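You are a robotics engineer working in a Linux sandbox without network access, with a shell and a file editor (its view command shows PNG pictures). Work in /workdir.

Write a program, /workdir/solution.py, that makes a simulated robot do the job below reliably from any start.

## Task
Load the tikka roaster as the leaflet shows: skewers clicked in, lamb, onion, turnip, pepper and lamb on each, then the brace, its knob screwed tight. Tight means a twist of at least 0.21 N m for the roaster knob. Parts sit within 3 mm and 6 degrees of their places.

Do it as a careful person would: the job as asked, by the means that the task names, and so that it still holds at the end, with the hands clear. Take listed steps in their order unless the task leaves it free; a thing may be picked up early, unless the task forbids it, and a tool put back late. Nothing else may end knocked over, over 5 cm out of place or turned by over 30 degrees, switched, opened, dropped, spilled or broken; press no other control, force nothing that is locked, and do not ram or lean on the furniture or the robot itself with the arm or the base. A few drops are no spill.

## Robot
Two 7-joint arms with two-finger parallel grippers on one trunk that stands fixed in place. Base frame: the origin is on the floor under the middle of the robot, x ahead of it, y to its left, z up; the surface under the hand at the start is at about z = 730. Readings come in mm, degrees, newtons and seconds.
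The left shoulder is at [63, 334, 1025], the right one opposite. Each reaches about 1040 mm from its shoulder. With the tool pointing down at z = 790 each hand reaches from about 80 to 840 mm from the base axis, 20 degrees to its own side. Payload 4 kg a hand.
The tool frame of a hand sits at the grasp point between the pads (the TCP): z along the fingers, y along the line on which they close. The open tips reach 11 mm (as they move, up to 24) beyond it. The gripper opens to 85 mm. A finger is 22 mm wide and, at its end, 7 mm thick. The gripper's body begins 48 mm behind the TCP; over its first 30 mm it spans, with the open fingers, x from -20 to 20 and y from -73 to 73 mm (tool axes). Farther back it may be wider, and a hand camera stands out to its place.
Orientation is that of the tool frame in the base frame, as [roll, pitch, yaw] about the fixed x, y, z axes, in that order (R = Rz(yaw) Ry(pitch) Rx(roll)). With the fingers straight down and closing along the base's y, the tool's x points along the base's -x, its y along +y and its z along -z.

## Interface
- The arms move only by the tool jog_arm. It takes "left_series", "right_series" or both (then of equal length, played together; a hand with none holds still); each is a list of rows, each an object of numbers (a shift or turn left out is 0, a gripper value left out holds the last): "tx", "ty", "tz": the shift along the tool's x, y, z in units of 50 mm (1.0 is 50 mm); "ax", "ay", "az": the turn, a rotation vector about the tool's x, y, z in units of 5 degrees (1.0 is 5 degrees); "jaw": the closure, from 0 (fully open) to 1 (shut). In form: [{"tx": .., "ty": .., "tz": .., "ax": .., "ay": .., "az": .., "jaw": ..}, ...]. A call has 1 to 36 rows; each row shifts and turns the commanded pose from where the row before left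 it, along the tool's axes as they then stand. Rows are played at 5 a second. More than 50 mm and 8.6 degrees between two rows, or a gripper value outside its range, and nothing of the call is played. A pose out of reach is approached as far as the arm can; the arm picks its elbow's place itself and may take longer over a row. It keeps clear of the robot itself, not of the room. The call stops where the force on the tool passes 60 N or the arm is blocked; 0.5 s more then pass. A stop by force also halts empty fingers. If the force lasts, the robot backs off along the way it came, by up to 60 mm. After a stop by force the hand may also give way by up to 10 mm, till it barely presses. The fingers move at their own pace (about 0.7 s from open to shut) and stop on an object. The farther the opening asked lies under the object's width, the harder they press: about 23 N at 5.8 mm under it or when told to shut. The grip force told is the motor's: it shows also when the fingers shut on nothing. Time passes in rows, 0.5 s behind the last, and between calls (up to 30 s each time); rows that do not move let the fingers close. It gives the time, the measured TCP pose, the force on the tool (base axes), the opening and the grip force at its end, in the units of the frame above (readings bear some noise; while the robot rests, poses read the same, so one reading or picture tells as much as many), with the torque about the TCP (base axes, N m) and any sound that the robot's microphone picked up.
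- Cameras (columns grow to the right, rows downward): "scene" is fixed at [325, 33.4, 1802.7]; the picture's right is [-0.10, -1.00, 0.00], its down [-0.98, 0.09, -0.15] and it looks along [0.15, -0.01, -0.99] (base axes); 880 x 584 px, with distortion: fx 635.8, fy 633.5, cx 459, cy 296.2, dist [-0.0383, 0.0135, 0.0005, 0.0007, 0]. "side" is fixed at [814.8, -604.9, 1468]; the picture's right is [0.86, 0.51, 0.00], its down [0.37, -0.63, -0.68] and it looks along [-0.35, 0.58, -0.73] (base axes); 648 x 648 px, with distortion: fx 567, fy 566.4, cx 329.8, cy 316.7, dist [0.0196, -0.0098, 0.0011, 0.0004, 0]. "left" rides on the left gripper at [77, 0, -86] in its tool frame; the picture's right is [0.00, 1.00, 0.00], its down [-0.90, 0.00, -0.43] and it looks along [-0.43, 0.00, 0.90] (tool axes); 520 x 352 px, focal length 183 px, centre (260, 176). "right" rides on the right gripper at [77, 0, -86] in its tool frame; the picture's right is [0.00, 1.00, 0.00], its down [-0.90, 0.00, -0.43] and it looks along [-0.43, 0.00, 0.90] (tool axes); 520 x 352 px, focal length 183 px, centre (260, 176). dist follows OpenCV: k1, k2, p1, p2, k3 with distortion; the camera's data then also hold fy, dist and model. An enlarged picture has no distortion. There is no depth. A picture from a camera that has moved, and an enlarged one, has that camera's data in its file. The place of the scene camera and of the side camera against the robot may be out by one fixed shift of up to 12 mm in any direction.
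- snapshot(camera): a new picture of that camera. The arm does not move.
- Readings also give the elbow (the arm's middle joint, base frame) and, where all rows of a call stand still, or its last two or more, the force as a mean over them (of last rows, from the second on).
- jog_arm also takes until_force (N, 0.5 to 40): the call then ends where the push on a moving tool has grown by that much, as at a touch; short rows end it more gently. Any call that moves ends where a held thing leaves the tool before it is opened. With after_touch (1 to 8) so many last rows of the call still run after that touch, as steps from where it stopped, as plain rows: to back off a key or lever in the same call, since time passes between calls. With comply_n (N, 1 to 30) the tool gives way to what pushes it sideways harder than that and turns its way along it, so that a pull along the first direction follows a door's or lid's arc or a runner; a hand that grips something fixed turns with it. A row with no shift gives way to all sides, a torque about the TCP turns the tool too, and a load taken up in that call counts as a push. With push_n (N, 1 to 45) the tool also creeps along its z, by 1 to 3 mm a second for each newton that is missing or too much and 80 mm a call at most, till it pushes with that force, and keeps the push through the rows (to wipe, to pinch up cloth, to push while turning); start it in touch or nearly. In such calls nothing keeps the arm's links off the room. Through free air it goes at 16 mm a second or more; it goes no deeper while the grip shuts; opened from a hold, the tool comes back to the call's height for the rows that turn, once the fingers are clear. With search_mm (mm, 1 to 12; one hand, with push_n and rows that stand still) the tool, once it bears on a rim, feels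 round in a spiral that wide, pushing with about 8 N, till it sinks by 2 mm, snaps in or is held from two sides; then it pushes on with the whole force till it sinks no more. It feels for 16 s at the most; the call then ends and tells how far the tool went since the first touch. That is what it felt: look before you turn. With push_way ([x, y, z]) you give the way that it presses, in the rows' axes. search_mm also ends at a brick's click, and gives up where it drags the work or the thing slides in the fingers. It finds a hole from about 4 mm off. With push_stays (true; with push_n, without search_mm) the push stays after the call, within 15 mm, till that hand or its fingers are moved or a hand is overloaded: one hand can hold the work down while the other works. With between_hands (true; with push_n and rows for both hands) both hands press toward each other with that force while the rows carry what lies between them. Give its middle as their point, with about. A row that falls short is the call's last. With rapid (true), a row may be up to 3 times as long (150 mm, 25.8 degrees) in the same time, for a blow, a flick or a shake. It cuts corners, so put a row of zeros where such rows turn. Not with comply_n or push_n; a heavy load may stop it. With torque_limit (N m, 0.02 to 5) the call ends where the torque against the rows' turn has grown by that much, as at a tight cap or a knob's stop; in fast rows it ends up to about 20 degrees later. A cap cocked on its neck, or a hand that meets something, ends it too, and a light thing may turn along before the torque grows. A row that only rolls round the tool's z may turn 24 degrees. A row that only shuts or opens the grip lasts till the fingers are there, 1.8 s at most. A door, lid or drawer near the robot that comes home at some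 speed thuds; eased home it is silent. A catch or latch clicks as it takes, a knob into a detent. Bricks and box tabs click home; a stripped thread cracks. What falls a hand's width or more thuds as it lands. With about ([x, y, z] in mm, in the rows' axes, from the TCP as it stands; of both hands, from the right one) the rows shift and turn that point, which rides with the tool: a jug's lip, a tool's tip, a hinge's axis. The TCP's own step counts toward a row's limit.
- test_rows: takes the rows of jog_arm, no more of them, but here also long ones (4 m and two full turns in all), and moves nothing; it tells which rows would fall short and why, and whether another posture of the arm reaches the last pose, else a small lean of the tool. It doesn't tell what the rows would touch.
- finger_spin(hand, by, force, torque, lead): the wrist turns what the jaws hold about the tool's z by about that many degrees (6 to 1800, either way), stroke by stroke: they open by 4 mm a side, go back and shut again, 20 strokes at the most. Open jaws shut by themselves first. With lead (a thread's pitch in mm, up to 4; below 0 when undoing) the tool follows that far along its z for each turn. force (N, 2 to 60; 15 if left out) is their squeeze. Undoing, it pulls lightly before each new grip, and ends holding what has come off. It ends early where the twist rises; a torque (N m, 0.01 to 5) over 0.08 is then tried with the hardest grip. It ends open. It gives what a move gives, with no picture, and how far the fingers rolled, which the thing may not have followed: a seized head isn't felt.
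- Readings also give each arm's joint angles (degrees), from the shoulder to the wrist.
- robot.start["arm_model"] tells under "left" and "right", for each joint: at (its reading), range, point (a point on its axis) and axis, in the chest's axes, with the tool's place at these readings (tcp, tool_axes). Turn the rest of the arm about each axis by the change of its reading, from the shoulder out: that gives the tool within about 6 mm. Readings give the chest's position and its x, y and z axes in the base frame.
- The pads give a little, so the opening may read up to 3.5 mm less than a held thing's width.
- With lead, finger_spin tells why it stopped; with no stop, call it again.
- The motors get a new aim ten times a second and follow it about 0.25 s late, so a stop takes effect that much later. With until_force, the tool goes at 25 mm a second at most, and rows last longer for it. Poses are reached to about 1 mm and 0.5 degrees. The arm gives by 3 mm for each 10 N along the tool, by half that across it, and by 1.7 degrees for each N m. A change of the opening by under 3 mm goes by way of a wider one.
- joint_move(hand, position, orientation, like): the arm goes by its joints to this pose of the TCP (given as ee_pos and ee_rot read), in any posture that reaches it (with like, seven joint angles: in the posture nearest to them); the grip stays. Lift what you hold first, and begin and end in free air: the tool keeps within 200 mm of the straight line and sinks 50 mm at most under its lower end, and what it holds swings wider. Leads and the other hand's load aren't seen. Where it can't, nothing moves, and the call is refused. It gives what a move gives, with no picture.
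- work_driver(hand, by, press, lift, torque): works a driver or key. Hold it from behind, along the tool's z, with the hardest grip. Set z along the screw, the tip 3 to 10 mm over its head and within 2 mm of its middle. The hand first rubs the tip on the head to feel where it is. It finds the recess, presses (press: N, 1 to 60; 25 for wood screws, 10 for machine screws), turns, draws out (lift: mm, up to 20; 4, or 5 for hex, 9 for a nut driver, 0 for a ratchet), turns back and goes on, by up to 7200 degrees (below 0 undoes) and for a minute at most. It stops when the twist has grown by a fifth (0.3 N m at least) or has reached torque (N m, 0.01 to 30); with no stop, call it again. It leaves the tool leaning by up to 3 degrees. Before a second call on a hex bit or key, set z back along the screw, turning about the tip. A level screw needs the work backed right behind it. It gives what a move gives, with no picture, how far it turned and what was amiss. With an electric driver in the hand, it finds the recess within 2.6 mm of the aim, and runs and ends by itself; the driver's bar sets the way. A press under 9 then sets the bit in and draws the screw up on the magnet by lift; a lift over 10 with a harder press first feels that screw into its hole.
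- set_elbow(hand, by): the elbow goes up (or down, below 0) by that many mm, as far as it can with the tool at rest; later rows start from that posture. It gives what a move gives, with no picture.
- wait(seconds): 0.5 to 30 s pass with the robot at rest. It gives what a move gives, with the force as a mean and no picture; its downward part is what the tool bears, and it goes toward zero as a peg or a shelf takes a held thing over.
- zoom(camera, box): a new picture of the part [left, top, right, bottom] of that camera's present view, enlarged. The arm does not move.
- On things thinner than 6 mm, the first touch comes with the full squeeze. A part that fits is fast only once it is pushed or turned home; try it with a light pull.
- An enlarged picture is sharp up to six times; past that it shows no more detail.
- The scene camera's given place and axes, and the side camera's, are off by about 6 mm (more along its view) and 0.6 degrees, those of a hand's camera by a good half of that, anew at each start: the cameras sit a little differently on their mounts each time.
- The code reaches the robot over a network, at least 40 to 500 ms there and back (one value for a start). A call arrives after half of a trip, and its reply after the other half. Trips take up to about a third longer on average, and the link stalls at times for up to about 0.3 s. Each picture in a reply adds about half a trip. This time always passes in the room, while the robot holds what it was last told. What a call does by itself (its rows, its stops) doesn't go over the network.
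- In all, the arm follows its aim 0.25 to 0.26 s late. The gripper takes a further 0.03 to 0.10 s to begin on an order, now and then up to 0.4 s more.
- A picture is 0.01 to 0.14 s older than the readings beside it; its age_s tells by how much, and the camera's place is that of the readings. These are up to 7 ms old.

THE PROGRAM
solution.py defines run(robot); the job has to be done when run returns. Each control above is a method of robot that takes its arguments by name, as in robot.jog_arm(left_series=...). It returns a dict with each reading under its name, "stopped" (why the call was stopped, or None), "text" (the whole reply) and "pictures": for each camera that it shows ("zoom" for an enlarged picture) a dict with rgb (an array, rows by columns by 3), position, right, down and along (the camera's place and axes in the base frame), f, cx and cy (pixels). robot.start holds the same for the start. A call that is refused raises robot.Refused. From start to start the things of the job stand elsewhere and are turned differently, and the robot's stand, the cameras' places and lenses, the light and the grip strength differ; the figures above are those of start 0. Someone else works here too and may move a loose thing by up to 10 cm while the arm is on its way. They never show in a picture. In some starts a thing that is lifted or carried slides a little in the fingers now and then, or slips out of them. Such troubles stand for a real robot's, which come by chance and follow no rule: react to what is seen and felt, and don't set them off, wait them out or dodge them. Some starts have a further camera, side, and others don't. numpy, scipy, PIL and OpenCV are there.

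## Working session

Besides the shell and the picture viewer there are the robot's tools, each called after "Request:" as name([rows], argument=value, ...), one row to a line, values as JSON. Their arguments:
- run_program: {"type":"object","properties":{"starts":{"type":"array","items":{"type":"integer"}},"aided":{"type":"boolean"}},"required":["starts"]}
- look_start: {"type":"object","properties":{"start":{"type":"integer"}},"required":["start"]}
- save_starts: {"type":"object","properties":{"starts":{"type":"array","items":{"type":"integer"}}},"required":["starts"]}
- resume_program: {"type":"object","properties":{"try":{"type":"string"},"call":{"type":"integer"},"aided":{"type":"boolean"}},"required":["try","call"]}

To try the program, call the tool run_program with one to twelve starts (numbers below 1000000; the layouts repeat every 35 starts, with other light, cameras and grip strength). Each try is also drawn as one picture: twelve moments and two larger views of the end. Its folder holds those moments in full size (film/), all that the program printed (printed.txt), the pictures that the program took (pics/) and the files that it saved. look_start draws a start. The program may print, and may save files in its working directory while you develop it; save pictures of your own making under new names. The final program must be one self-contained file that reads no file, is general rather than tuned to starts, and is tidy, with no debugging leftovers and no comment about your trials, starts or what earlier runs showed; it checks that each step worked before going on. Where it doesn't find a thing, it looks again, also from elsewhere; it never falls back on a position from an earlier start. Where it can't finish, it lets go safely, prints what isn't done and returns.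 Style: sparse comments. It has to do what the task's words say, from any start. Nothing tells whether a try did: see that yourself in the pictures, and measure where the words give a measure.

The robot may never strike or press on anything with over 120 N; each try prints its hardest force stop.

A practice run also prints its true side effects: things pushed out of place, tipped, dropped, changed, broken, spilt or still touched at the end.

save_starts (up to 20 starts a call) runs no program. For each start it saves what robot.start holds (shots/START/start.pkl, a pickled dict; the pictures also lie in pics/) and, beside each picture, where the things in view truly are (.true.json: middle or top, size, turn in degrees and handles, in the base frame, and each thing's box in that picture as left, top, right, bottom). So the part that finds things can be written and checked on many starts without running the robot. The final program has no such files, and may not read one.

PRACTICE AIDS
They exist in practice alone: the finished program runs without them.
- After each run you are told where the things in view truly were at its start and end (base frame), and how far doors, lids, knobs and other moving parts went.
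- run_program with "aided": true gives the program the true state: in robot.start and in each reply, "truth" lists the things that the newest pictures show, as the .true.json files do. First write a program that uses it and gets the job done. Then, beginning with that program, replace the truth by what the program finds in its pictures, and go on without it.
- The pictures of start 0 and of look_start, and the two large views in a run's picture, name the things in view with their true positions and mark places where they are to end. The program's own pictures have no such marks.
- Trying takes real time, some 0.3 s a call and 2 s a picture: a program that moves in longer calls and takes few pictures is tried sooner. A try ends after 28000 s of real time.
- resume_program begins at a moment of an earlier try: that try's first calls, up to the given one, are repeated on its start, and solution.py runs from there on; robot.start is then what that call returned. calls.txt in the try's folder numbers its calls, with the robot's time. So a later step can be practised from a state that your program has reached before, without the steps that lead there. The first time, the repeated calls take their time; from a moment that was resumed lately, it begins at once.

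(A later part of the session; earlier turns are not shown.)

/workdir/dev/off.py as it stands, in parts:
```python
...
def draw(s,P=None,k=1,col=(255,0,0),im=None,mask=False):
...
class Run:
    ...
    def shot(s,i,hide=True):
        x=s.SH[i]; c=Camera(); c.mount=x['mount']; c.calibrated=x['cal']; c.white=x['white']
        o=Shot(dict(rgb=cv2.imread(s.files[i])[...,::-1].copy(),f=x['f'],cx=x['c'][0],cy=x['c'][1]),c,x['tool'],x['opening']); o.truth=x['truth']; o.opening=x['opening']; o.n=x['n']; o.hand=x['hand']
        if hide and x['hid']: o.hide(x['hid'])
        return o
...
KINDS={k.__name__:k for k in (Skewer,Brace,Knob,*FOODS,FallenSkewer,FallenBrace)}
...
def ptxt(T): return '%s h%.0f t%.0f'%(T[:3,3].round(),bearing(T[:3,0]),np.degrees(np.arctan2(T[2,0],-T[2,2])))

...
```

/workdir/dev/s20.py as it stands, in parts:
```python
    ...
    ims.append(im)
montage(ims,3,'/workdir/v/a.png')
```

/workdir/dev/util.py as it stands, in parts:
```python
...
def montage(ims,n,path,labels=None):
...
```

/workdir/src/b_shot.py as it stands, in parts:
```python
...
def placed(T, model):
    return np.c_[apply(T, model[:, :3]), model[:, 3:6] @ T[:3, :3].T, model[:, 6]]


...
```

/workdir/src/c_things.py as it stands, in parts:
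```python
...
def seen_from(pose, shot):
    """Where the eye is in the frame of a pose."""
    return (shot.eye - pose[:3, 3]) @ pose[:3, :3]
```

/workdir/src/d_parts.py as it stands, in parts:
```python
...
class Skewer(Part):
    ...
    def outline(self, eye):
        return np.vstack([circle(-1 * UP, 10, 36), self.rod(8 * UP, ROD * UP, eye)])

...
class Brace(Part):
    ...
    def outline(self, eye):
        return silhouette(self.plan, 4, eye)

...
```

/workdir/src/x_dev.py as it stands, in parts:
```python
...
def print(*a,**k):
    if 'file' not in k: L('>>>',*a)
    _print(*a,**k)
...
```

```bash
cd /workdir; cat src/x_dev.py; cat dev/off.py dev/sum.py dev/ed.py; python dev/sum.py 019
```

```text
import pickle, time, traceback, copy, sys, warnings
np.set_printoptions(suppress=True,precision=1,linewidth=200)
warnings.simplefilter('ignore')
LIMIT=1700; EV=[]; SH=[]; LOGF=open('log.txt','w'); ST={'t':0,'n':0,'truth':None,'pics':0}
def L(*a): print('%6.1f %4d'%(ST['t'],ST['n']),*a,file=LOGF,flush=True)
_print=print
def print(*a,**k):
    if 'file' not in k: L('>>>',*a)
    _print(*a,**k)
def wrap(cls,name):
    def deco(f):
        orig=getattr(cls,name); setattr(cls,name,lambda *a,**k:f(orig,*a,**k))
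    return deco
def ptxt(T): return '%s h%.0f t%.0f'%(T[:3,3],bearing(T[:3,0]),np.degrees(np.arctan2(T[2,0],-T[2,2])))
def tru(part):
    T=[t for t in ST['truth'] or [] if part.kind in t['name']]
    if not T: return ''
    t=min(T,key=lambda t:norm(t['centre']-part.at)); return 'err %s tilt %s'%(part.at-t['centre'],t['tilt'])
CALLS=[]; CMD={}
def stk(s): return [None if x is None else [p.kind for p in x] for x in s.stacks]
@wrap(Arm,'call')
def _(f,s,c,**k):
    if ST['t']>LIMIT: raise TimeoutError
    try: r=f(s,c,**k)
    except s.robot.Refused as e: L('REFUSED',c,e,{a:np.round(b) for a,b in k.items() if a in('position','like')},s.joints); raise
    ST['t']=r.get('t',ST['t']); ST['n']+=1; ST['truth']=r.get('truth') if r.get('pictures') else ST['truth']
    if c=='joint_move': CMD[s.name]=frame(k['position'],Rotation.from_euler('xyz',k['orientation'],degrees=True).as_matrix())
    if c=='jog_arm':
        for row in k[s.name+'_series']:
            v=np.array([row.get(a,0) for a in AXES]); CMD[s.name]=CMD.get(s.name,s.tool)@frame(v[:3]*50,rotation(v[3:]*5))
    if r.get('stopped') or c=='finger_spin': CMD[s.name]=s.tool
    CALLS.append((ST['n'],s.name,c,dict(k,cmd=CMD.get(s.name),tool=s.tool,text=r['text'] if r.get('stopped') or c=='finger_spin' else None),{a:b for a,b in r.items() if a.startswith(s.name) or a in('t','stopped')}))
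    h=[l for l in r['text'].splitlines() if l.startswith('heard') or 'reach' in l or 'fingers rolled' in l]
    if h or r.get('stopped'): L('  ',c,*h,'|',str(r.get('stopped')).replace('the force on the tool changed by as much as was asked','touch').split('; the commanded')[0],s.tool[:3,3],'F',s.reading('force'))
    return r
@wrap(Arm,'look')
def _(f,s,*a,**k):
    o=f(s,*a,**k); o.i=len(SH); SH.append(dict(n=ST['n'],hand=s.name,tool=o.tool,opening=s.opening,mount=s.camera.mount,cal=s.camera.calibrated,cam=s.camera,f=o.f,c=o.centre,truth=ST['truth'],hid=[])); return o
@wrap(Shot,'hide')
def _(f,s,b):
    if hasattr(s,'i'): SH[s.i]['hid']+=list(b)
    return f(s,b)
@wrap(Arm,'swing')
def _(f,s,T,q):
    t=ST['t']; q0=s.joints; f(s,T,q); L('  swing',s.name[0],ptxt(T),'dq %.0f off %.0f dt %.1f'%(abs(q-q0).max(),abs(q-s.joints).max(),ST['t']-t))
@wrap(Arm,'grasp')
def _(f,s,p):
    try: f(s,p)
    finally: L('  grasp',p.kind,'w %.1f F %.1f'%(s.opening,s.squeeze),'force',s.reading('force'))
_fo=fit_outline; Q=[]
def fit_outline(*a):
    x,q=_fo(*a); Q.append(round(float(q),2)); return x,q
def ev(name,obj,before,shots,res,**k): EV.append(dict(name=name,kind=type(obj).__name__,before=before,after=obj.pose,shots=[s.i for s in shots],res=res,**k))
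for K in (Skewer,Brace,Knob,Piece,Fallen):
    @wrap(K,'locate')
    def _(f,s,sc,shots):
        b=s.pose; Q.clear(); r=f(s,sc,shots); ev('locate',s,b,shots,r,roaster=sc.roaster.pose,stacks=stk(sc.roaster),leaflet=sc.leaflet); L('  locate',s.kind,r,s.at,'d',s.at-b[:3,3],'lean %.0f'%lean(s.pose),Q,tru(s),'pic',shots[-1].i); return r
@wrap(Part,'follow')
def _(f,s,shot):
        b=s.pose; Q.clear(); r=f(s,shot); ev('follow',s,b,[shot],r); L('  follow',s.kind,'SLID'*int(s.pose is not b),'d',(s.at-b[:3,3])@shot.tool[:3,:3],'turn',turn_between(b,s.pose),Q,tru(s),'pic',shot.i); return r
@wrap(Piece,'measure')
def _(f,s,shots):
    r=f(s,shots); Q.append('m%.2f l%.0f'%(r,lean(s.pose))); return r
@wrap(Roaster,'fit')
def _(f,s,shots,*a,**k):
    b=s.pose; r=f(s,shots,*a,**k); ev('roaster',s,b,shots,r,stacks=stk(s),braced=s.braced)
    L('  roaster q %.2f'%r,s.at[:2],'d',(s.at-b[:3,3])[:2],'%.1f'%turn_between(b,s.pose)[2],'pic',shots[-1].i); return r
@wrap(Roaster,'calibrate')
def _(f,s,cam,shots):
    Q.clear(); r=f(s,cam,shots); e=inverse(MOUNT)@cam.mount; ev('cal',s,s.pose,shots,r); L('calibrate',r,Q,s.at,'%.1f'%bearing(s.pose[:3,0]),e[:3,3],turn_between(MOUNT,cam.mount)); return r
@wrap(Job,'confirm')
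def _(f,s):
    part=s.entering[1]; Q.clear(); r=f(s); L('  confirm',part.kind,r,Q[-2:],'pic',len(SH)-1); EV.append(dict(name='confirm',kind=type(part).__name__,after=part.pose,shots=[len(SH)-1],res=r)); return r
@wrap(Planner,'picking')
def _(f,s,part,goal,*a):
    t=time.time(); p=f(s,part,goal,*a); L('  picking',part.kind,'cost %.2f'%p.cost,*((p.arm.name[0],ptxt(p.path[2]),'open %.0f'%p.opening,'held',p.held[:3,3],'skew %.0f'%((bearing(p.held[1,:3])+45)%90-45),'RELAY'*int(p.relay)) if p.cost<1e9 else ()),'%.1fs'%(time.time()-t))
    if p.cost>4: EV.append(dict(name='hard',scene=copy.deepcopy(s.scene),part=s.scene.parts.index(part),readings={a:b for a,b in s.arms[0].readings.items() if a not in('pictures','truth')}))
    return p
@wrap(Planner,'route')
def _(f,s,arm,path,*a):
    t=time.time(); r=f(s,arm,path,*a); q=arm.joints; c=[]
    for p in r: c.append(round(float(s.route_cost(arm,q,p[None])[0]),1)); q=p
    if len(r)>1 or max(c)>1.5: L('  route',c,'end %.1f'%s.posture_cost(arm,q),arm.joints.round(),q.round(),'%.1fs'%(time.time()-t))
    return r
@wrap(Job,'enter')
def _(f,s,arm,part,goal,seated,h):
    e0=(arm.tool-seated)[:2,3]; r=f(s,arm,part,goal,seated,h); L('  enter',part.kind,r,arm.name[0],ptxt(seated),'want %.0f got %.1f'%(h,arm.tool[2,3]-seated[2,3]),'side',e0,(arm.tool-seated)[:2,3],'F',arm.reading('force'),'sq %.0f'%arm.squeeze); return r
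@wrap(Job,'choose')
def _(f,s,kind):
    p=f(s,kind); L('CHOOSE',type(p).__name__,p.at,'doubt %.2f lean %.0f'%(s.scene.doubt(p),lean(p.pose)),'left',len(s.roaster.lacking())); return p
@wrap(Job,'take')
def _(f,s,arm,part,plan):
    ST['grip']=plan.path[2]; return f(s,arm,part,plan)
@wrap(Arm,'grasp')
def _(f,s,p): L('  at grip off',(s.tool-ST['grip'])[:3,3]); return f(s,p)
@wrap(Job,'take_stock')
def _(f,s,*a):
    f(s,*a); L('stock',*['%s%s%.1f'%(p.kind[:3],p.at[:2].round().astype(int),p.doubt) for p in s.scene.parts])
@wrap(Job,'put_down')
def _(f,s,arm): L('PUTDOWN',arm.load.kind); return f(s,arm)
@wrap(Job,'photograph')
def _(f,s): L('SURVEY'); return f(s)
@wrap(Job,'look_again')
def _(f,s,kind,point):
    L('LOOK',kind.kind,point); t=time.time(); n=len(SH); f(s,kind,point); F=[p for p in s.scene.parts if isinstance(p,kind)]
    EV.append(dict(name='again',kind=kind.__name__,point=point,shots=list(range(n,len(SH))),found=[(type(p).__name__,p.pose,p.doubt) for p in F],roaster=s.roaster.pose,stacks=stk(s.roaster),leaflet=s.scene.leaflet,wall=s.scene.wall))
    L('  found',*['%s%s%.1f'%(type(p).__name__,p.middle.round().astype(int),s.scene.doubt(p)) for p in F],'pic',n,'%.0fs'%(time.time()-t))
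DROPS={}; RNG=np.random.default_rng()
@wrap(Job,'bring')
def _(f,s,arm,plan,goal,*a):
    k=arm.load.kind
    if DROPS.get(k,0)>0:
        DROPS[k]-=1; u=RNG.random()
        if u<0.2: pass
        elif u<0.45: s.travel(arm,plan.path); arm.move((shifted(arm.tool,np.r_[RNG.uniform(-120,30),RNG.uniform(-150,150),0]),40))
        else:
            s.travel(arm,plan.path); v=RNG.uniform(0,1.6); p=plan.path
            arm.move(*([(p[0]+v*(p[1]-p[0]),35)] if v<1 else [(p[1],35),(p[1]+(v-1)*(p[2]-p[1]),25)]))
            if v>1: arm.way_out=[p[2],p[1]]
        L('FORCED DROP',k,arm.load.at); arm.set_opening(arm.opening+12); arm.play([{}]*4)
    return f(s,arm,plan,goal,*a)
_run=run
def run(robot):
    t=time.time()
    try: _run(robot)
    except Exception: L('CRASH',traceback.format_exc()); _print(traceback.format_exc()[-600:])
    L('END real %.0f'%(time.time()-t))
    for x in SH: x['white']=x.pop('cam').white
    for e in EV:
        if 'scene' in e:
            sc=e['scene']; d=dict(vars(sc)); d['parts']=[(type(p).__name__,dict(vars(p))) for p in sc.parts]; d['misses']=[]; d['roaster']=dict(vars(sc.roaster),stacks=stk(sc.roaster)); e['scene']=d
    pickle.dump((SH,EV,CALLS),open('dev.pkl','wb'))
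    _print('\n'*3000)
import sys,os,glob,pickle,json,time,warnings
sys.path.insert(0,'/workdir/dev')
from util import montage,gam,data
import numpy as np
np.set_printoptions(suppress=True,precision=2,linewidth=170)
for f in sorted(glob.glob('/workdir/src/[a-w]_*.py')): exec(compile(open(f).read(),f,'exec'))
warnings.simplefilter('ignore')
RUNS=sorted(glob.glob('/workdir/runs/01[34]_*'))
def shots(d,cal=True):
    S,L=data(d); cams={h:Camera() for h in ('left','right')}; out=[]
    if cal and os.path.exists(d+'/mount.pkl'):
        for h,m in pickle.load(open(d+'/mount.pkl','rb')).items(): cams[h].mount=m; cams[h].calibrated=True
    for h in cams:
        G=grid(np.array([380,100,730.]),(110,330),8); cams[h].white=np.nanmedian(np.vstack([Shot(c,cams[h],c['T'],c['w']).colours(G).reshape(-1,3) for c in S if c['hand']==h and c['tag']=='survey']),0).astype(np.float32)
    for c in S:
        if c['hand']=='scene': continue
        s=Shot(c,cams[c['hand']],c['T'],c['w']); s.tag=c['tag']; s.hand=c['hand']; s.thing=c.get('thing'); s.truth=c['truth']; out.append(s)
    return out,cams,[c['truth'] for c in S if c['hand']=='scene']
def draw(s,P=None,k=1,col=(255,0,0),im=None,mask=False):
    if im is None:
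        im=gam(s.rgb).copy()
        if mask: im[np.isnan(s.log[...,0])]+=np.uint8([0,40,0])
        im=cv2.resize(im,None,fx=k,fy=k,interpolation=cv2.INTER_AREA if k<1 else cv2.INTER_CUBIC)
    if P is not None:
        for u in s.project(np.asarray(P)[...,:3].reshape(-1,3)):
            if np.isfinite(u).all() and abs(u).max()<5000: cv2.circle(im,tuple(np.int32((u*k-.5)*16)),12,col,-1,cv2.LINE_AA,4)
    return im
class Run:
    def __init__(s,d):
        s.d=d=d if '/' in d else '/workdir/runs/'+d.replace('_','_start'); s.SH,s.EV,s.CALLS=pickle.load(open(d+'/dev.pkl','rb'))
        s.files=sorted([f for f in glob.glob(d+'/pics/*.png') if '/000_' not in f],key=lambda f:int(os.path.basename(f).split('_')[0])); s.name=d.split('start')[1]
    def shot(s,i,hide=True):
        x=s.SH[i]; c=Camera(); c.mount=x['mount']; c.calibrated=x['cal']; c.white=x['white']
        o=Shot(dict(rgb=cv2.imread(s.files[i])[...,::-1].copy(),f=x['f'],cx=x['c'][0],cy=x['c'][1]),c,x['tool'],x['opening']); o.truth=x['truth']; o.opening=x['opening']; o.n=x['n']; o.hand=x['hand']
        if hide and x['hid']: o.hide(x['hid'])
        return o
def runs(p): return [Run(d) for d in sorted(glob.glob('/workdir/runs/%s_*'%p),key=lambda d:int(d.split('start')[1]))]
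KINDS={k.__name__:k for k in (Skewer,Brace,Knob,*FOODS,FallenSkewer,FallenBrace)}
def near(truth,kind,at): return min([t for t in truth if kind.lower() in t['name']],key=lambda t:norm(t['centre']-at))
def rebuild(e):
    d=e['scene']; sc=Scene(None); sc.__dict__.update(d); r=Roaster(); r.__dict__.update(d['roaster'])
    r.stacks=[None if x is None else [globals()[k.capitalize()](np.eye(4)) for k in x] for x in r.stacks]; sc.roaster=r; sc.parts=[]; sc.misses=[]
    for k,v in d['parts']:
        p=KINDS[k](v['pose']); p.__dict__.update({a:b for a,b in v.items() if a in('doubt','floors','bumps')}); sc.parts.append(p)
    rd=dict(e['readings']); arms=[Arm(None,rd,n) for n in('right','left')]
    return sc,arms,Planner(sc,arms),sc.parts[e['part']]
def ptxt(T): return '%s h%.0f t%.0f'%(T[:3,3].round(),bearing(T[:3,0]),np.degrees(np.arctan2(T[2,0],-T[2,2])))

def scene_of(e):
    sc=Scene(e.get('wall',frame([0,490,730]))); sc.leaflet=e['leaflet']; sc.roaster.pose=e['roaster']
    sc.roaster.stacks=[None if x is None else [globals()[k.capitalize()](np.eye(4)) for k in x] for x in e['stacks']]; return sc
import sys,glob,re
for d in sorted(glob.glob('/workdir/runs/%s_*'%sys.argv[1]),key=lambda d:int(d.split('start')[1])):
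    L=open(d+'/log.txt').read().splitlines(); out=[]; last=None
    for l in L:
        m=None
        if '>>>' in l: m=l.split('>>>')[1].strip().replace('Trying again: ','').replace('the ','').replace('The ','')
        elif 'CRASH' in l: m='CRASH '+L[-3][:120]
        elif 'REFUSED' in l: m='REF'
        elif 'PUTDOWN' in l: m='PD'
        elif 'SURVEY' in l and not l.startswith('   0.0'): m='SURV'
        elif 'thud' in l: m='thud'
        if m:
            m=m[:60].rstrip('.')
            seen=[o for o in out[-4:] if o[1]==m]
            if seen: seen[0][2]+=1
            else: out.append([l.split()[0].split('.')[0],m,1])
    n=int(sys.argv[2]) if len(sys.argv)>2 else 14
    print(d.split('start')[1],'['+L[-1].split()[0]+']:','; '.join('%s %s%s'%(t,m,' x%d'%c if c>1 else '') for t,m,c in (out if len(out)<=n else out[:n-3]+[['','...',1]]+out[-3:])))
def sub(f,a,b):
    f='/workdir/src/'+[x for x in __import__('os').listdir('/workdir/src') if x.startswith(f+'_')][0]
    s=open(f).read(); assert s.count(a)==1,(f,s.count(a),a); open(f,'w').write(s.replace(a,b))
def cut(f,a,b,new):
    """replace from the start of a up to (not including) b"""
    f='/workdir/src/'+[x for x in __import__('os').listdir('/workdir/src') if x.startswith(f+'_')][0]
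    s=open(f).read(); assert s.count(a)==1,(f,s.count(a),a); i=s.index(a); j=len(s) if b is None else s.index(b,i+1); open(f,'w').write(s[:i]+new+s[j:])
0 [1235.2]: 980 PD; 1235 roaster is loaded and its knob is tight
2 [1490.5]: 170 skewer didn't go in; looking again; 1219 PD; 1490 roaster is loaded and its knob is tight
4 [1188.5]: 1188 roaster is loaded and its knob is tight
5 [1471.2]: 929 SURV x8; 965 lamb isn't where it was seen x2; 1165 brace didn't go in; looking again; 1167 brace left fingers; 1452 Stopped: no brace was found; 1471 Not done: brace, knob
6 [738.0]: 738 REF x60; 738 turnip couldn't be fitted from this grip; 738 PD x11; 738 right arm found no way x10; 738 Stopped: next turnip couldn't be fitted; 738 REF x9; 738 While standing back: right arm found no way x3; 738 PD; 738 Not done: turnip, turnip, pepper, pepper, pepper, lamb, lamb
11 [1389.5]: 302 thud; 457 SURV x11; 958 brace left fingers; 986 there is no safe grip on brace x10; 1369 Stopped: next brace couldn't be fitted; 1389 Not done: brace, knob
12 [1900.2]: 159 skewer didn't go in; looking again x7; 243 skewer couldn't be fitted from this grip; 243 PD; 263 skewer isn't where it was seen x6; 392 a finger met something beside skewer x2; 395 SURV x17; 692 there is no safe grip on skewer; 1900 CRASH TimeoutError
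14 [1404.4]: 336 thud x3; 776 lamb didn't go in; looking again x3; 873 lamb doesn't show in its place x2; 898 SURV x13; 918 there is no safe grip on lamb x8; 964 thud; 1301 lamb isn't where it was seen; 1392 Stopped: next lamb couldn't be fitted; 1404 Not done: lamb, lamb, brace, knob
19 [1464.4]: 462 lamb couldn't be fitted from this grip; 465 PD x2; 709 a finger met something beside turnip; 1464 roaster is loaded and its knob is tight
22 [442.4]: 365 PD x9; 377 left hand didn't get where it was sent x11; 431 Stopped: next lamb couldn't be fitted; 434 While standing back: left hand didn't get where it was sent x3; 442 Not done: lamb, onion, onion, onion, turnip, turnip, turnip,
31 [1229.1]: 1229 roaster is loaded and its knob is tight
34 [1509.5]: 466 lamb couldn't be fitted from this grip; 466 PD; 628 onion left fingers; 1260 brace didn't go in; looking again; 1509 roaster is loaded and its knob is tight
```

```bash
cd /workdir; awk '$1>690 && $1<739' runs/019_start6/log.txt | grep -vE "roaster q" | cut -c1-330 | head -40; echo; awk '$1>320 && $1<390' runs/019_start22/log.txt | cut -c1-250 | head -50
```

```text
 697.1  348   confirm turnip True [0.79] pic 99
 697.1  348 CHOOSE Turnip [ 580.  -238.   740.5] doubt 0.09 lean 0 left 10
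 697.1  348   picking turnip cost 1.38 r [ 577.5 -238.8  757. ] h18 t30 open 46 held [-6.   0.  15.6] skew 0  1.2s
 709.6  350   swing l [ 350.  320. 1010.] h0 t0 dq 166 off 6 dt 12.5
 713.5  352   swing r [ 602.8 -314.7  977. ] h18 t30 dq 31 off 4 dt 3.9
 715.9  356   locate turnip True [ 580.9 -235.4  749.5] d [0.9 2.6 9. ] lean 0 ['m0.28 l4'] err [-0.1 -0.4  0.5] tilt 0 pic 102
 715.9  356   picking turnip cost 0.88 r [ 578.4 -236.2  766. ] h18 t30 open 46 held [-6.   0.  15.6] skew 0  0.7s
 722.3  359   locate turnip True [ 580.7 -235.1  749.5] d [-0.1  0.3  0. ] lean 0 ['m0.36 l4'] err [-0.3 -0.1  0.5] tilt 0 pic 103
 722.3  359   picking turnip cost 1.05 r [ 578.2 -235.9  766. ] h18 t30 open 46 held [-6.  -0.  15.6] skew 0  0.3s
 731.0  363   at grip off [ 1.2 -0.3  0.4]
 734.3  365   grasp turnip w 30.3 F 12.8 force [-0.5 -0.7 -0.7]
 738.0  366 REFUSED joint_move it found no way there; nothing moved {'position': array([443.,  40., 977.]), 'like': array([ 21.,  25., -45., 105.,  55.,  48., -79.])} [  37.    18.6   38.6  110.2  141.1  -31.  -135.6]
 738.0  366   route [2.8, 0.2] end 0.1 [  37.   19.   39.  110.  141.  -31. -136.] [ 21.  25. -45. 105.  55.  48. -79.] 0.2s
 738.0  366 REFUSED joint_move it found no way there; nothing moved {'position': array([ 420.,  -80., 1100.]), 'like': array([ -43.,   26., -105.,  102.,   34.,   62.,  -22.])} [  37.    18.6   38.6  110.2  141.1  -31.  -135.6]
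 738.0  366   route [2.8, 0.2] end 0.1 [  37.   19.   39.  110.  141.  -31. -136.] [ 21.  25. -45. 105.  55.  48. -79.] 0.5s
 738.0  366 REFUSED joint_move it found no way there; nothing moved {'position': array([ 420.,  -80., 1100.]), 'like': array([ -43.,   26., -105.,  102.,   34.,   62.,  -22.])} [  37.    18.6   38.6  110.2  141.1  -31.  -135.6]
 738.0  366 REFUSED joint_move it found no way there; nothing moved {'position': array([478., -15., 977.]), 'like': array([-14.,  28., -66., 110.,  45.,  34., -29.])} [  37.    18.6   38.6  110.2  141.1  -31.  -135.6]
 738.0  366   route [2.8, 0.1] end 0.1 [  37.   19.   39.  110.  141.  -31. -136.] [-14.  28. -66. 110.  45.  34. -29.] 0.3s
 738.0  366 REFUSED joint_move it found no way there; nothing moved {'position': array([ 420.,  -80., 1100.]), 'like': array([ -43.,   26., -105.,  102.,   34.,   62.,  -22.])} [  37.    18.6   38.6  110.2  141.1  -31.  -135.6]
 738.0  366   route [2.8, 0.1] end 0.1 [  37.   19.   39.  110.  141.  -31. -136.] [-14.  28. -66. 110.  45.  34. -29.] 0.3s
 738.0  366 REFUSED joint_move it found no way there; nothing moved {'position': array([ 420.,  -80., 1100.]), 'like': array([ -43.,   26., -105.,  102.,   34.,   62.,  -22.])} [  37.    18.6   38.6  110.2  141.1  -31.  -135.6]
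 738.0  366 REFUSED joint_move it found no way there; nothing moved {'position': array([504., -33., 977.]), 'like': array([-23.,  36., -72., 104.,  37.,  38.,   1.])} [  37.    18.6   38.6  110.2  141.1  -31.  -135.6]
 738.0  366   route [2.8, 0.1] end 0.2 [  37.   19.   39.  110.  141.  -31. -136.] [-25.  43. -81. 104.  49.  44.  -9.] 0.2s
 738.0  366 REFUSED joint_move it found no way there; nothing moved {'position': array([ 420.,  -80., 1100.]), 'like': array([ -43.,   26., -105.,  102.,   34.,   62.,  -22.])} [  37.    18.6   38.6  110.2  141.1  -31.  -135.6]
 738.0  366   route [2.8, 0.1] end 0.2 [  37.   19.   39.  110.  141.  -31. -136.] [-25.  43. -81. 104.  49.  44.  -9.] 0.3s
 738.0  366 REFUSED joint_move it found no way there; nothing moved {'position': array([ 420.,  -80., 1100.]), 'like': array([ -43.,   26., -105.,  102.,   34.,   62.,  -22.])} [  37.    18.6   38.6  110.2  141.1  -31.  -135.6]
 738.0  366   route [2.8, 0.2] end 0.1 [  37.   19.   39.  110.  141.  -31. -136.] [-15.  45. -57.  79.  11.  58.  60.] 0.2s
 738.0  366 REFUSED joint_move it found no way there; nothing moved {'position': array([ 420.,  -80., 1100.]), 'like': array([ -43.,   26., -105.,  102.,   34.,   62.,  -22.])} [  37.    18.6   38.6  110.2  141.1  -31.  -135.6]
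 738.0  366   route [2.8, 0.2] end 0.1 [  37.   19.   39.  110.  141.  -31. -136.] [-15.  45. -57.  79.  11.  58.  60.] 0.4s
 738.0  366 REFUSED joint_move it found no way there; nothing moved {'position': array([ 420.,  -80., 1100.]), 'like': array([ -43.,   26., -105.,  102.,   34.,   62.,  -22.])} [  37.    18.6   38.6  110.2  141.1  -31.  -135.6]
 738.0  366   route [2.8, 0.2] end 0.1 [  37.   19.   39.  110.  141.  -31. -136.] [-15.  45. -57.  79.  11.  58.  60.] 0.2s
 738.0  366 REFUSED joint_move it found no way there; nothing moved {'position': array([ 420.,  -80., 1100.]), 'like': array([ -43.,   26., -105.,  102.,   34.,   62.,  -22.])} [  37.    18.6   38.6  110.2  141.1  -31.  -135.6]
 738.0  366   route [2.8, 0.3] end 0.1 [  37.   19.   39.  110.  141.  -31. -136.] [ -7.  52. -50.  60.   8.  75.  78.] 0.2s
 738.0  366 REFUSED joint_move it found no way there; nothing moved {'position': array([ 420.,  -80., 1100.]), 'like': array([ -43.,   26., -105.,  102.,   34.,   62.,  -22.])} [  37.    18.6   38.6  110.2  141.1  -31.  -135.6]
 738.0  366   route [2.8, 0.3] end 0.1 [  37.   19.   39.  110.  141.  -31. -136.] [ -7.  52. -50.  60.   8.  75.  78.] 0.2s
 738.0  366 REFUSED joint_move it found no way there; nothing moved {'position': array([ 420.,  -80., 1100.]), 'like': array([ -43.,   26., -105.,  102.,   34.,   62.,  -22.])} [  37.    18.6   38.6  110.2  141.1  -31.  -135.6]
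 738.0  366   route [2.8, 0.3] end 0.1 [  37.   19.   39.  110.  141.  -31. -136.] [ -7.  52. -50.  60.   8.  75.  78.] 0.3s
 738.0  366 REFUSED joint_move it found no way there; nothing moved {'position': array([ 420.,  -80., 1100.]), 'like': array([ -43.,   26., -105.,  102.,   34.,   62.,  -22.])} [  37.    18.6   38.6  110.2  141.1  -31.  -135.6]
 738.0  366   route [3.2] end 0.1 [  37.   19.   39.  110.  141.  -31. -136.] [ 28.  34. -53.  94.  62.  68. -99.] 0.2s
 738.0  366 REFUSED joint_move it found no way there; nothing moved {'position': array([438.,  72., 977.]), 'like': array([ 28.,  34., -53.,  94.,  62.,  68., -99.])} [  37.    18.6   38.6  110.2  141.1  -31.  -135.6]

 320.9  185   enter lamb True l [511.1  80.6 788.7] h15 t40 want 16 got 15.5 side [0.1 0.4] [0.2 0.5] F [ 0.4 -0.1 -0.7] sq 8
 328.0  190   roaster q 0.73 [570.6  80.5] d [ 1.  -0.3] 0.0 pic 59
 328.0  190   confirm lamb True [0.73] pic 59
 328.0  190 CHOOSE Lamb [620. 198. 744.] doubt 0.49 lean 63 left 15
 328.0  190   picking lamb cost 9.19 l [612.2 204.6 763.7] h45 t7 open 34 held [-1.2  0.  22.2] skew -4 RELAY 4.0s
 328.0  190   route [0.1, 0.2] end 0.0 [  47.   21.  -23.  111.   58.   60. -118.] [ 33.  31.  36.  88. -43.  48. -24.] 0.4s
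 334.5  192   swing l [ 560.  220. 1100.] h45 t25 dq 42 off 0 dt 6.5
 339.4  194   swing l [651.1 161.6 992.6] h45 t7 dq 68 off 2 dt 4.9
 340.9  198   locate lamb True [620.1 196.3 744.9] d [ 0.1 -1.7  0.9] lean 57 ['m0.53 l57'] err [-0.9  0.3 -3.1] tilt 59 pic 62
 340.9  198   picking lamb cost 11.67 l [616.9 203.5 767.6] h128 t-33 open 41 held [ 6.   0.  23.3] skew 0 RELAY 4.7s
 349.4  200   swing l [619.7 205.5 995.6] h128 t-33 dq 74 off 2 dt 8.5
 351.4  202   locate lamb True [620.1 197.1 749. ] d [0.  0.8 4. ] lean 56 ['m0.92 l56'] err [-0.9  1.1  1. ] tilt 59 pic 63
 351.4  202   picking lamb cost 12.91 l [617.7 201.6 767.1] h131 t-34 open 41 held [ 6.  -0.  17.9] skew 0 RELAY 3.0s
 360.8  206   at grip off [ 0.9  1.3 -0.3]
 362.4  207   grasp lamb w 32.2 F 9.0 force [0.2 0.5 0.4]
 365.3  208 PUTDOWN lamb
 365.3  208   route [0.1, 0.2] end 3.6 [ 20.  31.  36.  90. -56.  65. -91.] [  -5.   61.  -11.   76.  -29.  122. -152.] 0.4s
 369.5  210   swing l [ 560.  220. 1100.] h90 t-0 dq 40 off 1 dt 4.2
 375.0  212   swing l [358.4 191.1 989.2] h116 t85 dq 61 off 17 dt 5.5
 377.5  213    jog_arm | stopped in row 6 (left hand): the arm was blocked (upper arm on something outside) [359.2 190.4 880.3] F [ 0.1 -0.3 -1.6]
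 377.5  213 >>> Trying again: the left hand didn't get where it was sent.
 381.3  216    jog_arm | stopped in row 2 (left hand): the arm was blocked (upper arm on something outside) [ 354.6  185.8 1019.4] F [-0.3  1.  -0.4]
 381.3  216 >>> Trying again: the left hand didn't get where it was sent.
 381.3  216 PUTDOWN lamb
 383.5  218   swing l [358.4 191.1 989.2] h116 t85 dq 25 off 17 dt 2.2
 385.9  219    jog_arm | stopped in row 6 (left hand): the arm was blocked [359.3 188.3 879.2] F [-0.1  0.5  0.2]
 385.9  219 >>> Trying again: the left hand didn't get where it was sent.
 389.8  222    jog_arm | stopped in row 2 (left hand): the arm was blocked (upper arm on something outside) [ 353.9  184.6 1022.3] F [ 0.1 -0.3  0.3]
 389.8  222 >>> Trying again: the left hand didn't get where it was sent.
 389.8  222 PUTDOWN lamb
```

```bash
cd /workdir/dev; cat > s22.py <<'E'
from off import *
import sys
r=Run(sys.argv[1]); a,b=float(sys.argv[2]),float(sys.argv[3])
for n,h,c,k,rd in r.CALLS:
    if a<=rd['t']<=b and c not in('zoom','snapshot'):
        print(n,'%.1f'%rd['t'],h[0],c[:5],ptxt(k['tool']),np.round(rd[h+'_joint angles']),np.round(rd[h+'_elbow']),'F',np.round(rd[h+'_force']),'w %.1f %.0f'%(rd[h+'_grip_width'],rd[h+'_finger_force']),len(k.get(h+'_series',[])),(rd['stopped'] or '')[:50])
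E
python s22.py 019_6 705 739; python s22.py 019_22 360 385
```

```text
Traceback (most recent call last):
  File "/workdir/dev/s22.py", line 5, in <module>
    if a<=rd['t']<=b and c not in('zoom','snapshot'):
          ~~^^^^^
KeyError: 't'
Traceback (most recent call last):
  File "/workdir/dev/s22.py", line 5, in <module>
    if a<=rd['t']<=b and c not in('zoom','snapshot'):
          ~~^^^^^
KeyError: 't'
```

```bash
cd /workdir; awk '$1>110 && $1<420' runs/019_start12/log.txt | grep -vE "swing" | cut -c1-230 | head -90
```

```text
 112.9   63   follow skewer  d [0. 0. 0.] turn [0. 0. 0.] [0.82]  pic 24
 112.9   64   roaster q 0.83 [584.4  93. ] d [-0.8  1.1] 0.1 pic 25
 116.0   66   roaster q 0.86 [584.9  92.1] d [ 0.5 -0.9] -0.1 pic 26
 122.8   68    jog_arm heard: snap | stopped in row 24 (right hand): touch [608.6  39.4 882.3] F [-1.  -0.4  0.9]
 122.8   68   enter skewer True r [608.5  39.4 881.9] h71 t20 want 0 got 0.4 side [0.3 0.1] [ 0.1 -0. ] F [-1.  -0.4  0.9] sq 28
 128.0   72   roaster q 0.78 [584.9  92.3] d [0.  0.2] 0.1 pic 27
 128.0   72   confirm skewer True [0.78, 0.9] pic 27
 128.0   72 CHOOSE Skewer [ 726.  -120.   761.7] doubt 0.00 lean 0 left 19
 128.0   72   picking skewer cost 0.76 r [ 723.8 -121.6  881.2] h36 t20 open 20 held [-38.3   0.  113.2] skew 0  0.4s
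 133.3   78   locate skewer True [ 725.5 -121.4  761.7] d [-0.5 -1.4  0. ] lean 0 [0.87, 0.89]  pic 30
 133.3   78   picking skewer cost 0.72 r [ 723.  -123.   881.3] h30 t20 open 20 held [-38.3  -0.  113.2] skew 0  0.3s
 137.5   81   locate skewer True [ 725.8 -121.9  761.7] d [ 0.3 -0.5 -0. ] lean 0 [0.64, 0.96]  pic 31
 137.5   81   picking skewer cost 0.61 r [ 723.8 -123.9  881.3] h30 t20 open 20 held [-38.3  -0.  113.2] skew 0  0.3s
 144.9   85   at grip off [-0.9  0.9 -0.4]
 146.4   86   grasp skewer w 5.1 F 28.0 force [ 1.4 -0.3 -0.8]
 151.3   89   follow skewer  d [0. 0. 0.] turn [0. 0. 0.] [0.33]  pic 32
 151.3   90   roaster q 0.84 [585.   92.5] d [0.  0.2] -0.1 pic 33
 154.4   91    jog_arm heard: snap | None [527.3  94.4 911.9] F [-0.9 -0.8  6.7]
 154.4   92   roaster q 0.81 [584.8  92.2] d [-0.2 -0.3] 0.0 pic 34
 159.6   96    jog_arm | stopped in row 5 (right hand): touch [527.7  94.5 897.2] F [ 0.2 -0.8 -8.5]
 159.6   96   enter skewer False r [526.6  94.1 881.8] h41 t20 want 0 got 15.4 side [0.7 0.6] [1.1 0.4] F [ 0.2 -0.8 -8.5] sq 28
 159.6   96 >>> The skewer didn't go in; looking again.
 161.5   97    jog_arm heard: pop | None [ 526.7   94.9 1059.1] F [-0.4 -0.3 -1. ]
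 164.1  100   roaster q 0.85 [584.5  91.3] d [-0.3 -0.9] 0.1 pic 35
 166.9  102   roaster q 0.79 [584.6  91.7] d [0.1 0.4] 0.0 pic 36
 172.8  106    jog_arm | stopped in row 8 (right hand): touch [529.3  95.9 906.6] F [-0.2 -0.9  0.5]
 172.8  106   enter skewer False r [526.4  93.5 881.8] h41 t20 want 0 got 24.8 side [0.6 0.8] [2.9 2.4] F [-0.2 -0.9  0.5] sq 27
 172.8  106 >>> The skewer didn't go in; looking again.
 177.2  110   follow skewer SLID d [-6.9  0.  -2.7] turn [-0.   3.8  0. ] [0.74]  pic 37
 177.2  111   roaster q 0.85 [584.3  91.5] d [-0.3 -0.2] -0.1 pic 38
 180.3  113   roaster q 0.82 [584.4  91.4] d [ 0.  -0.1] 0.1 pic 39
 183.5  115    jog_arm | stopped in row 6 (right hand): touch [528.4  93.8 906.4] F [0.1 0.5 0.3]
 183.5  115   enter skewer False r [525.8  92.8 881.6] h41 t24 want 0 got 24.8 side [-0.1  0.2] [2.6 1. ] F [0.1 0.5 0.3] sq 28
 183.5  115 >>> The skewer didn't go in; looking again.
 187.8  119   follow skewer  d [0. 0. 0.] turn [0. 0. 0.] [0.2]  pic 40
 187.8  120   roaster q 0.86 [584.   91.2] d [-0.3 -0.2] 0.1 pic 41
 190.9  122   roaster q 0.79 [584.2  91.7] d [0.2 0.5] -0.0 pic 42
 196.3  124    jog_arm | stopped in row 17 (right hand): touch [528.7  96.  893.8] F [1.1 0.6 0.1]
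 196.3  124   enter skewer False r [527.9  95.1 881.8] h41 t20 want 0 got 12.0 side [ 0.4 -0.4] [0.8 0.9] F [1.1 0.6 0.1] sq 28
 196.3  124 >>> The skewer didn't go in; looking again.
 201.0  128   follow skewer  d [0. 0. 0.] turn [0. 0. 0.] [0.12]  pic 43
 201.0  129   roaster q 0.84 [584.3  91.8] d [0.1 0.1] 0.0 pic 44
 204.1  131   roaster q 0.84 [584.5  91.7] d [ 0.2 -0.1] -0.0 pic 45
 209.9  133    jog_arm | stopped in row 19 (right hand): touch [526.8  94.5 891. ] F [-0.1 -0.2  1.1]
 209.9  133   enter skewer False r [524.4  91.9 881.8] h41 t20 want 0 got 9.2 side [-0.1 -0.1] [2.4 2.6] F [-0.1 -0.2  1.1] sq 28
 209.9  133 >>> The skewer didn't go in; looking again.
 214.6  137   follow skewer  d [0. 0. 0.] turn [0. 0. 0.] [0.2]  pic 46
 214.6  138   roaster q 0.87 [584.5  91.1] d [-0.  -0.6] 0.1 pic 47
 217.7  140   roaster q 0.80 [584.6  91.6] d [0.2 0.5] -0.1 pic 48
 224.3  143    jog_arm | stopped in row 17 (right hand): touch [531.   96.3 892.7] F [ 0.3 -0.8 -1.1]
 224.3  143   enter skewer False r [530.2  96.8 881.8] h41 t20 want 0 got 10.9 side [-0.1  0.5] [ 0.8 -0.5] F [ 0.3 -0.8 -1.1] sq 28
 224.3  143 >>> The skewer didn't go in; looking again.
 228.9  147   follow skewer  d [0. 0. 0.] turn [0. 0. 0.] [0.17]  pic 49
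 228.9  148   roaster q 0.83 [584.5  91.4] d [-0.2 -0.2] 0.1 pic 50
 232.1  150   roaster q 0.86 [584.5  91.5] d [-0.   0.1] 0.1 pic 51
 239.9  154    jog_arm | stopped in row 18 (right hand): touch [523.3  90.2 892.5] F [-0.1  0.4 -0.1]
 239.9  154   enter skewer False r [522.5  89.9 881.8] h41 t20 want 0 got 10.7 side [-0.6  0.7] [0.8 0.3] F [-0.1  0.4 -0.1] sq 28
 239.9  154 >>> The skewer didn't go in; looking again.
 243.2  156 >>> Trying again: the skewer couldn't be fitted from this grip.
 243.2  156 PUTDOWN skewer
 253.3  162    jog_arm | stopped in row 9 (right hand): touch [ 724.7 -121.9  893. ] F [-0.2 -0.3 -0.3]
 258.0  165 CHOOSE Skewer [ 726.7 -121.8  774.6] doubt 0.00 lean 0 left 19
 258.0  165   picking skewer cost 0.43 r [ 724.4 -122.7  894.2] h0 t20 open 20 held [-38.3  -0.  113.2] skew 0  1.0s
 263.1  171   locate skewer False [ 723.4 -119.9  774.7] d [-3.3  1.9  0. ] lean 1 [0.18]  pic 54
 263.1  171 >>> Trying again: the skewer isn't where it was seen.
 263.1  171 LOOK skewer [ 726.7 -121.8  774.6]
 284.1  183   found Skewer[ 720 -169  762]0.0 FallenSkewer[ 617 -105  741]0.7 pic 55 30s
 284.1  183 CHOOSE Skewer [ 720.2 -169.1  761.7] doubt 0.00 lean 0 left 19
 284.1  183   picking skewer cost 0.52 r [ 717.6 -170.1  881.2] h21 t20 open 20 held [-38.3   0.  113.2] skew 0  0.6s
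 303.6  188   locate skewer True [ 718.3 -170.5  761.8] d [-1.8 -1.4  0.1] lean 3 [0.87, 0.86]  pic 61
 303.6  188   picking skewer cost 0.48 r [ 710.6 -169.3  881.1] h16 t22 open 20 held [-38.3   0.  113.2] skew 0  1.5s
 307.8  191   locate skewer True [ 718.3 -170.3  761.9] d [-0.   0.2  0.1] lean 3 [0.87, 0.91]  pic 62
 307.8  191   picking skewer cost 0.34 r [ 710.7 -169.5  881.2] h15 t22 open 20 held [-38.3   0.  113.2] skew 0  0.3s
 314.0  194   at grip off [ 0.   0.5 -0.6]
 315.4  195   grasp skewer w 4.9 F 28.5 force [-0.7 -0.9  0.3]
 320.6  198   follow skewer  d [0. 0. 0.] turn [0. 0. 0.] [0.69]  pic 63
 320.6  199   roaster q 0.87 [584.4  91.7] d [-0.1  0.2] -0.1 pic 64
 323.7  201   roaster q 0.81 [584.4  91.5] d [ 0.  -0.2] -0.0 pic 65
 331.7  204    jog_arm heard: snap | stopped in row 24 (right hand): touch [526.6  93.9 882. ] F [ 0.1 -0.6 -1.2]
 331.7  204   enter skewer True r [526.6  93.7 881.5] h41 t20 want 0 got 0.5 side [0.2 0. ] [0.  0.2] F [ 0.1 -0.6 -1.2] sq 28
 336.5  208   roaster q 0.79 [584.6  91.5] d [0.2 0. ] 0.0 pic 66
 336.5  208   confirm skewer True [0.79, 0.89] pic 66
 336.5  208 CHOOSE FallenSkewer [ 672.1 -109.9  740.6] doubt 0.66 lean 90 left 18
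 336.5  208   picking skewer cost 3.14 l [ 612.  -104.1  755.9] h-6 t45 open 20 held [31.8 -0.  53.5] skew 0  2.3s
 345.1  210   route [0.3, 0.2] end 0.1 [ 86.  19. 107. 115. -19.  72.  27.] [ 10.  45. -59.  94.  92.  62. -98.] 0.3s
 359.2  218   locate skewer True [ 672.1 -105.7  744.7] d [0.  4.2 4.1] lean 93 [0.6, 0.34, 0.54, 0.55]  pic 69
 359.2  218   picking skewer cost 2.53 l [ 612.4 -102.6  755.3] h-3 t48 open 20 held [31.8 -0.  51.8] skew 0  1.9s
 365.1  221   locate skewer True [ 673.5 -109.9  740. ] d [ 1.4 -4.2 -4.7] lean 101 [0.5, 0.41, 0.66]  pic 70
 365.1  221   picking skewer cost 14.19 l [ 639.9 -101.4  759.1] h173 t-11 open 20 held [-30.    0.   25.8] skew 0 RELAY 1.1s
 384.6  226   locate skewer True [ 672.1 -109.9  741.5] d [-1.5  0.   1.5] lean 94 [0.57, 0.33, 0.51, 0.48]  pic 71
```

```bash
cd /workdir/dev; sed -i "s/if a<=rd\['t'\]<=b and/if a<=rd.get('t',-1)<=b and/" s22.py; python s22.py 019_6 705 739; python s22.py 019_22 360 385; python s22.py 019_12 140 175; cat > s23.py <<'E'
from off import *
import sys
r=Run(sys.argv[1]); ims=[]
for i in map(int,sys.argv[2:]):
    s=r.shot(i); im=draw(s,k=1.2)
    for e in r.EV:
        if e.get('shots') and e['shots'][-1]==i and e['name'] in('follow','locate','confirm'):
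            p=KINDS[e['kind']](e['after']); draw(s,placed(p.pose,p.outline(seen_from(p.pose,s))),k=1.2,im=im)
    cv2.putText(im,str(i),(5,20),0,.7,(255,255,0),2); ims.append(im)
montage(ims,3,'/workdir/v/a.png')
E
python s23.py 019_12 24 32 33 34 37 40
```

```text
349 708.4 l joint [ 350.  320. 1010.] h-0 t0 [ 86.  19. 106. 115. -19.  72.  28.] [  83.  189. 1420.] F [ 0. -1.  0.] w 69.8 0 0 
350 709.6 l jog_a [ 350.  320. 1010.] h-0 t0 [ 86.  19. 106. 115. -19.  72.  28.] [  84.  186. 1420.] F [ 0. -1. -0.] w 69.8 0 1 
351 712.3 r joint [ 604. -314.  977.] h18 t30 [-49.  36. -68. 103.  48.  38. -20.] [ 214. -521. 1369.] F [ 0. -1. -1.] w 69.5 0 0 
352 713.5 r jog_a [ 603. -315.  977.] h18 t30 [-49.  36. -68. 104.  48.  38. -20.] [ 214. -523. 1368.] F [0. 0. 0.] w 69.5 0 1 
354 715.9 r jog_a [ 578. -240.  977.] h19 t30 [-38.  30. -64. 108.  48.  34. -31.] [ 216. -463. 1390.] F [-0.  0.  0.] w 69.5 0 4 
357 719.4 r jog_a [ 578. -236.  977.] h18 t30 [-38.  30. -64. 108.  48.  35. -33.] [ 218. -462. 1389.] F [-0. -0. -0.] w 69.5 0 2 
358 722.3 r jog_a [ 576. -238.  818.] h18 t30 [-17.  40. -33. 120. 111.  15. -94.] [ 316. -409. 1348.] F [0. 0. 0.] w 46.8 0 6 
360 724.9 r jog_a [ 580. -235.  812.] h18 t30 [-16.  41. -34. 119. 112.  16. -95.] [ 323. -414. 1341.] F [-1. -0.  1.] w 46.8 0 2 
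361 726.8 r jog_a [ 578. -235.  792.] h18 t30 [ -19.   46.  -38.  120.  118.   21. -100.] [ 342. -434. 1322.] F [-0.  0. -0.] w 46.8 0 5 
362 729.1 r jog_a [ 577. -235.  771.] h18 t30 [ -20.   50.  -40.  120.  124.   25. -103.] [ 358. -444. 1297.] F [1. 0. 0.] w 46.8 0 7 
363 731.0 r jog_a [ 579. -236.  766.] h18 t30 [ -20.   51.  -40.  120.  124.   26. -103.] [ 362. -451. 1293.] F [ 0. -0.  1.] w 46.8 0 5 
364 733.0 r jog_a [ 579. -236.  766.] h18 t30 [ -20.   51.  -40.  120.  124.   26. -103.] [ 362. -451. 1293.] F [-1. -0.  0.] w 30.3 6 3 
365 734.3 r jog_a [ 579. -236.  766.] h18 t30 [ -20.   51.  -40.  120.  124.   26. -103.] [ 362. -451. 1293.] F [-0. -1. -1.] w 30.3 13 2 
366 738.0 r jog_a [ 578. -235.  976.] h18 t30 [  37.   19.   39.  110.  141.  -31. -136.] [ 176. -251. 1424.] F [-0. -0.  0.] w 30.2 12 10 
206 360.8 l jog_a [619. 203. 767.] h130 t-34 [ 14.  51.  24. 105. -88.  46. -54.] [ 380.  260. 1291.] F [0. 0. 0.] w 41.0 0 5 
207 362.4 l jog_a [619. 203. 767.] h130 t-34 [ 14.  51.  24. 105. -88.  46. -54.] [ 380.  260. 1291.] F [0. 0. 0.] w 32.2 9 3 
208 365.3 l jog_a [622. 206. 997.] h128 t-33 [ 20.  31.  36.  90. -56.  65. -91.] [ 267.  261. 1383.] F [ 1.  0. -0.] w 32.2 9 11 
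209 368.7 l joint [ 560.  220. 1100.] h90 t-0 [ 30.  30.  34.  60. -16.  94. -91.] [ 246.  229. 1388.] F [-0. -0.  0.] w 32.2 9 0 
210 369.5 l jog_a [ 560.  220. 1100.] h90 t-0 [ 30.  30.  34.  60. -16.  94. -91.] [ 246.  229. 1388.] F [ 0.  0. -0.] w 32.2 9 1 
211 374.2 l joint [358. 191. 990.] h115 t85 [ -13.   64.  -28.   76.  -23.  118. -163.] [ 426.  421. 1208.] F [-1. -0.  0.] w 32.2 9 0 
212 375.0 l jog_a [358. 191. 989.] h115 t85 [ -13.   64.  -28.   76.  -23.  118. -163.] [ 426.  421. 1208.] F [-1.  1.  0.] w 32.2 9 1 
213 377.5 l jog_a [359. 190. 880.] h116 t85 [  -9.   74.  -20.   72.  -20.  113. -153.] [ 460.  398. 1138.] F [ 0. -0. -2.] w 32.2 9 8 stopped in row 6 (left hand): the arm was blocked 
214 378.9 l jog_a [359. 192. 990.] h116 t85 [ -14.   64.  -29.   76.  -23.  117. -164.] [ 424.  424. 1209.] F [-1. -1.  1.] w 32.2 9 4 
215 380.2 l jog_a [ 356.  185. 1019.] h115 t84 [ -16.   64.  -37.   76.  -22.  117. -170.] [ 415.  439. 1215.] F [-1. -0. -1.] w 32.2 9 3 
216 381.3 l jog_a [ 355.  186. 1019.] h115 t84 [ -16.   63.  -37.   76.  -22.  118. -170.] [ 419.  436. 1216.] F [-0.  1. -0.] w 32.2 8 2 stopped in row 2 (left hand): the arm was blocked 
217 382.7 l joint [359. 191. 990.] h116 t84 [ -13.   64.  -28.   76.  -23.  117. -163.] [ 429.  424. 1209.] F [0. 0. 0.] w 32.2 9 0 
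218 383.5 l jog_a [359. 191. 990.] h116 t84 [ -13.   64.  -28.   76.  -23.  117. -163.] [ 429.  424. 1209.] F [ 0. -0. -0.] w 32.2 9 1 
83 141.2 r jog_a [ 724. -124.  911.] h30 t20 [  8.  47. -13.  65.   6.  49.  11.] [ 364. -289. 1314.] F [0. 0. 0.] w 20.0 0 6 
84 143.4 r jog_a [ 724. -124.  886.] h30 t20 [  8.  48. -13.  68.   6.  45.  11.] [ 369. -288. 1310.] F [-0.  1. -1.] w 20.5 0 8 
85 144.9 r jog_a [ 723. -123.  881.] h30 t20 [  9.  48. -12.  68.   6.  45.  11.] [ 373. -287. 1304.] F [ 1. -1.  1.] w 20.3 0 4 
86 146.4 r jog_a [ 723. -123.  881.] h30 t20 [  9.  48. -12.  68.   6.  45.  11.] [ 373. -287. 1304.] F [ 1. -0. -1.] w 5.1 28 2 
87 149.2 r jog_a [ 673. -153. 1085.] h30 t20 [  6.  33. -14.  59.   3.  70.  12.] [ 285. -312. 1378.] F [ 0. -0.  0.] w 3.8 26 11 
88 151.3 r jog_a [ 522.   38. 1084.] h41 t20 [ 28.  25. -17.  71.   8.  64.  -3.] [ 222. -253. 1404.] F [ 0. -0. -1.] w 3.8 26 7 
91 154.4 r jog_a [527.  94. 912.] h41 t20 [ 35.  38. -13.  83.  14.  41. -12.] [ 275. -188. 1355.] F [-1. -1.  7.] w 3.8 27 9 
93 155.8 r jog_a [527.  94. 912.] h41 t20 [ 35.  38. -13.  83.  14.  41. -12.] [ 275. -188. 1355.] F [-2. -2. 14.] w 3.8 27 2 
94 156.9 r jog_a [527.  95. 912.] h41 t20 [ 35.  38. -13.  82.  14.  41. -12.] [ 277. -188. 1358.] F [-4. -4. 21.] w 3.8 26 2 
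95 158.0 r jog_a [527.  95. 912.] h41 t20 [ 35.  38. -13.  83.  14.  40. -12.] [ 276. -187. 1354.] F [-4. -5. 28.] w 3.8 27 2 
96 159.6 r jog_a [528.  94. 897.] h41 t19 [ 35.  39. -13.  83.  14.  40. -12.] [ 281. -186. 1352.] F [ 0. -1. -8.] w 4.8 28 27 stopped in row 5 (right hand): the force on the to
97 161.5 r jog_a [ 527.   95. 1059.] h41 t20 [ 34.  31. -15.  66.  11.  63.  -8.] [ 239. -214. 1385.] F [-0. -0. -1.] w 4.8 28 6 
98 162.8 r jog_a [ 527.   95. 1083.] h41 t20 [ 34.  31. -16.  62.  10.  68.  -8.] [ 244. -213. 1386.] F [ 0. -0. -1.] w 4.8 28 3 
99 164.1 r jog_a [ 521.   35. 1085.] h41 t20 [ 28.  25. -16.  71.   8.  65.  -2.] [ 220. -253. 1405.] F [-1. -0.  0.] w 4.8 28 3 
101 166.9 r jog_a [528.  94. 911.] h41 t20 [ 35.  38. -13.  83.  14.  41. -11.] [ 274. -189. 1357.] F [ 1. -0.  5.] w 4.8 28 9 
103 168.3 r jog_a [527.  94. 910.] h41 t20 [ 35.  38. -12.  83.  14.  40. -12.] [ 274. -185. 1356.] F [ 0. -0.  8.] w 4.8 28 2 
104 169.4 r jog_a [528.  94. 910.] h41 t20 [ 35.  38. -13.  83.  13.  41. -11.] [ 278. -188. 1358.] F [ 1.  0. 13.] w 4.8 28 2 
105 170.5 r jog_a [527.  94. 910.] h41 t20 [ 35.  38. -13.  83.  13.  40. -11.] [ 275. -187. 1356.] F [ 1.  0. 16.] w 4.8 28 2 
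106 172.8 r jog_a [529.  96. 907.] h42 t20 [ 35.  38. -13.  83.  14.  40. -11.] [ 277. -184. 1357.] F [-0. -1.  0.] w 4.8 27 27 stopped in row 8 (right hand): the force on the to
107 174.5 r jog_a [ 526.   94. 1054.] h41 t20 [ 34.  31. -15.  67.  10.  63.  -8.] [ 240. -209. 1385.] F [-1.  1. -0.] w 4.8 28 5 
```

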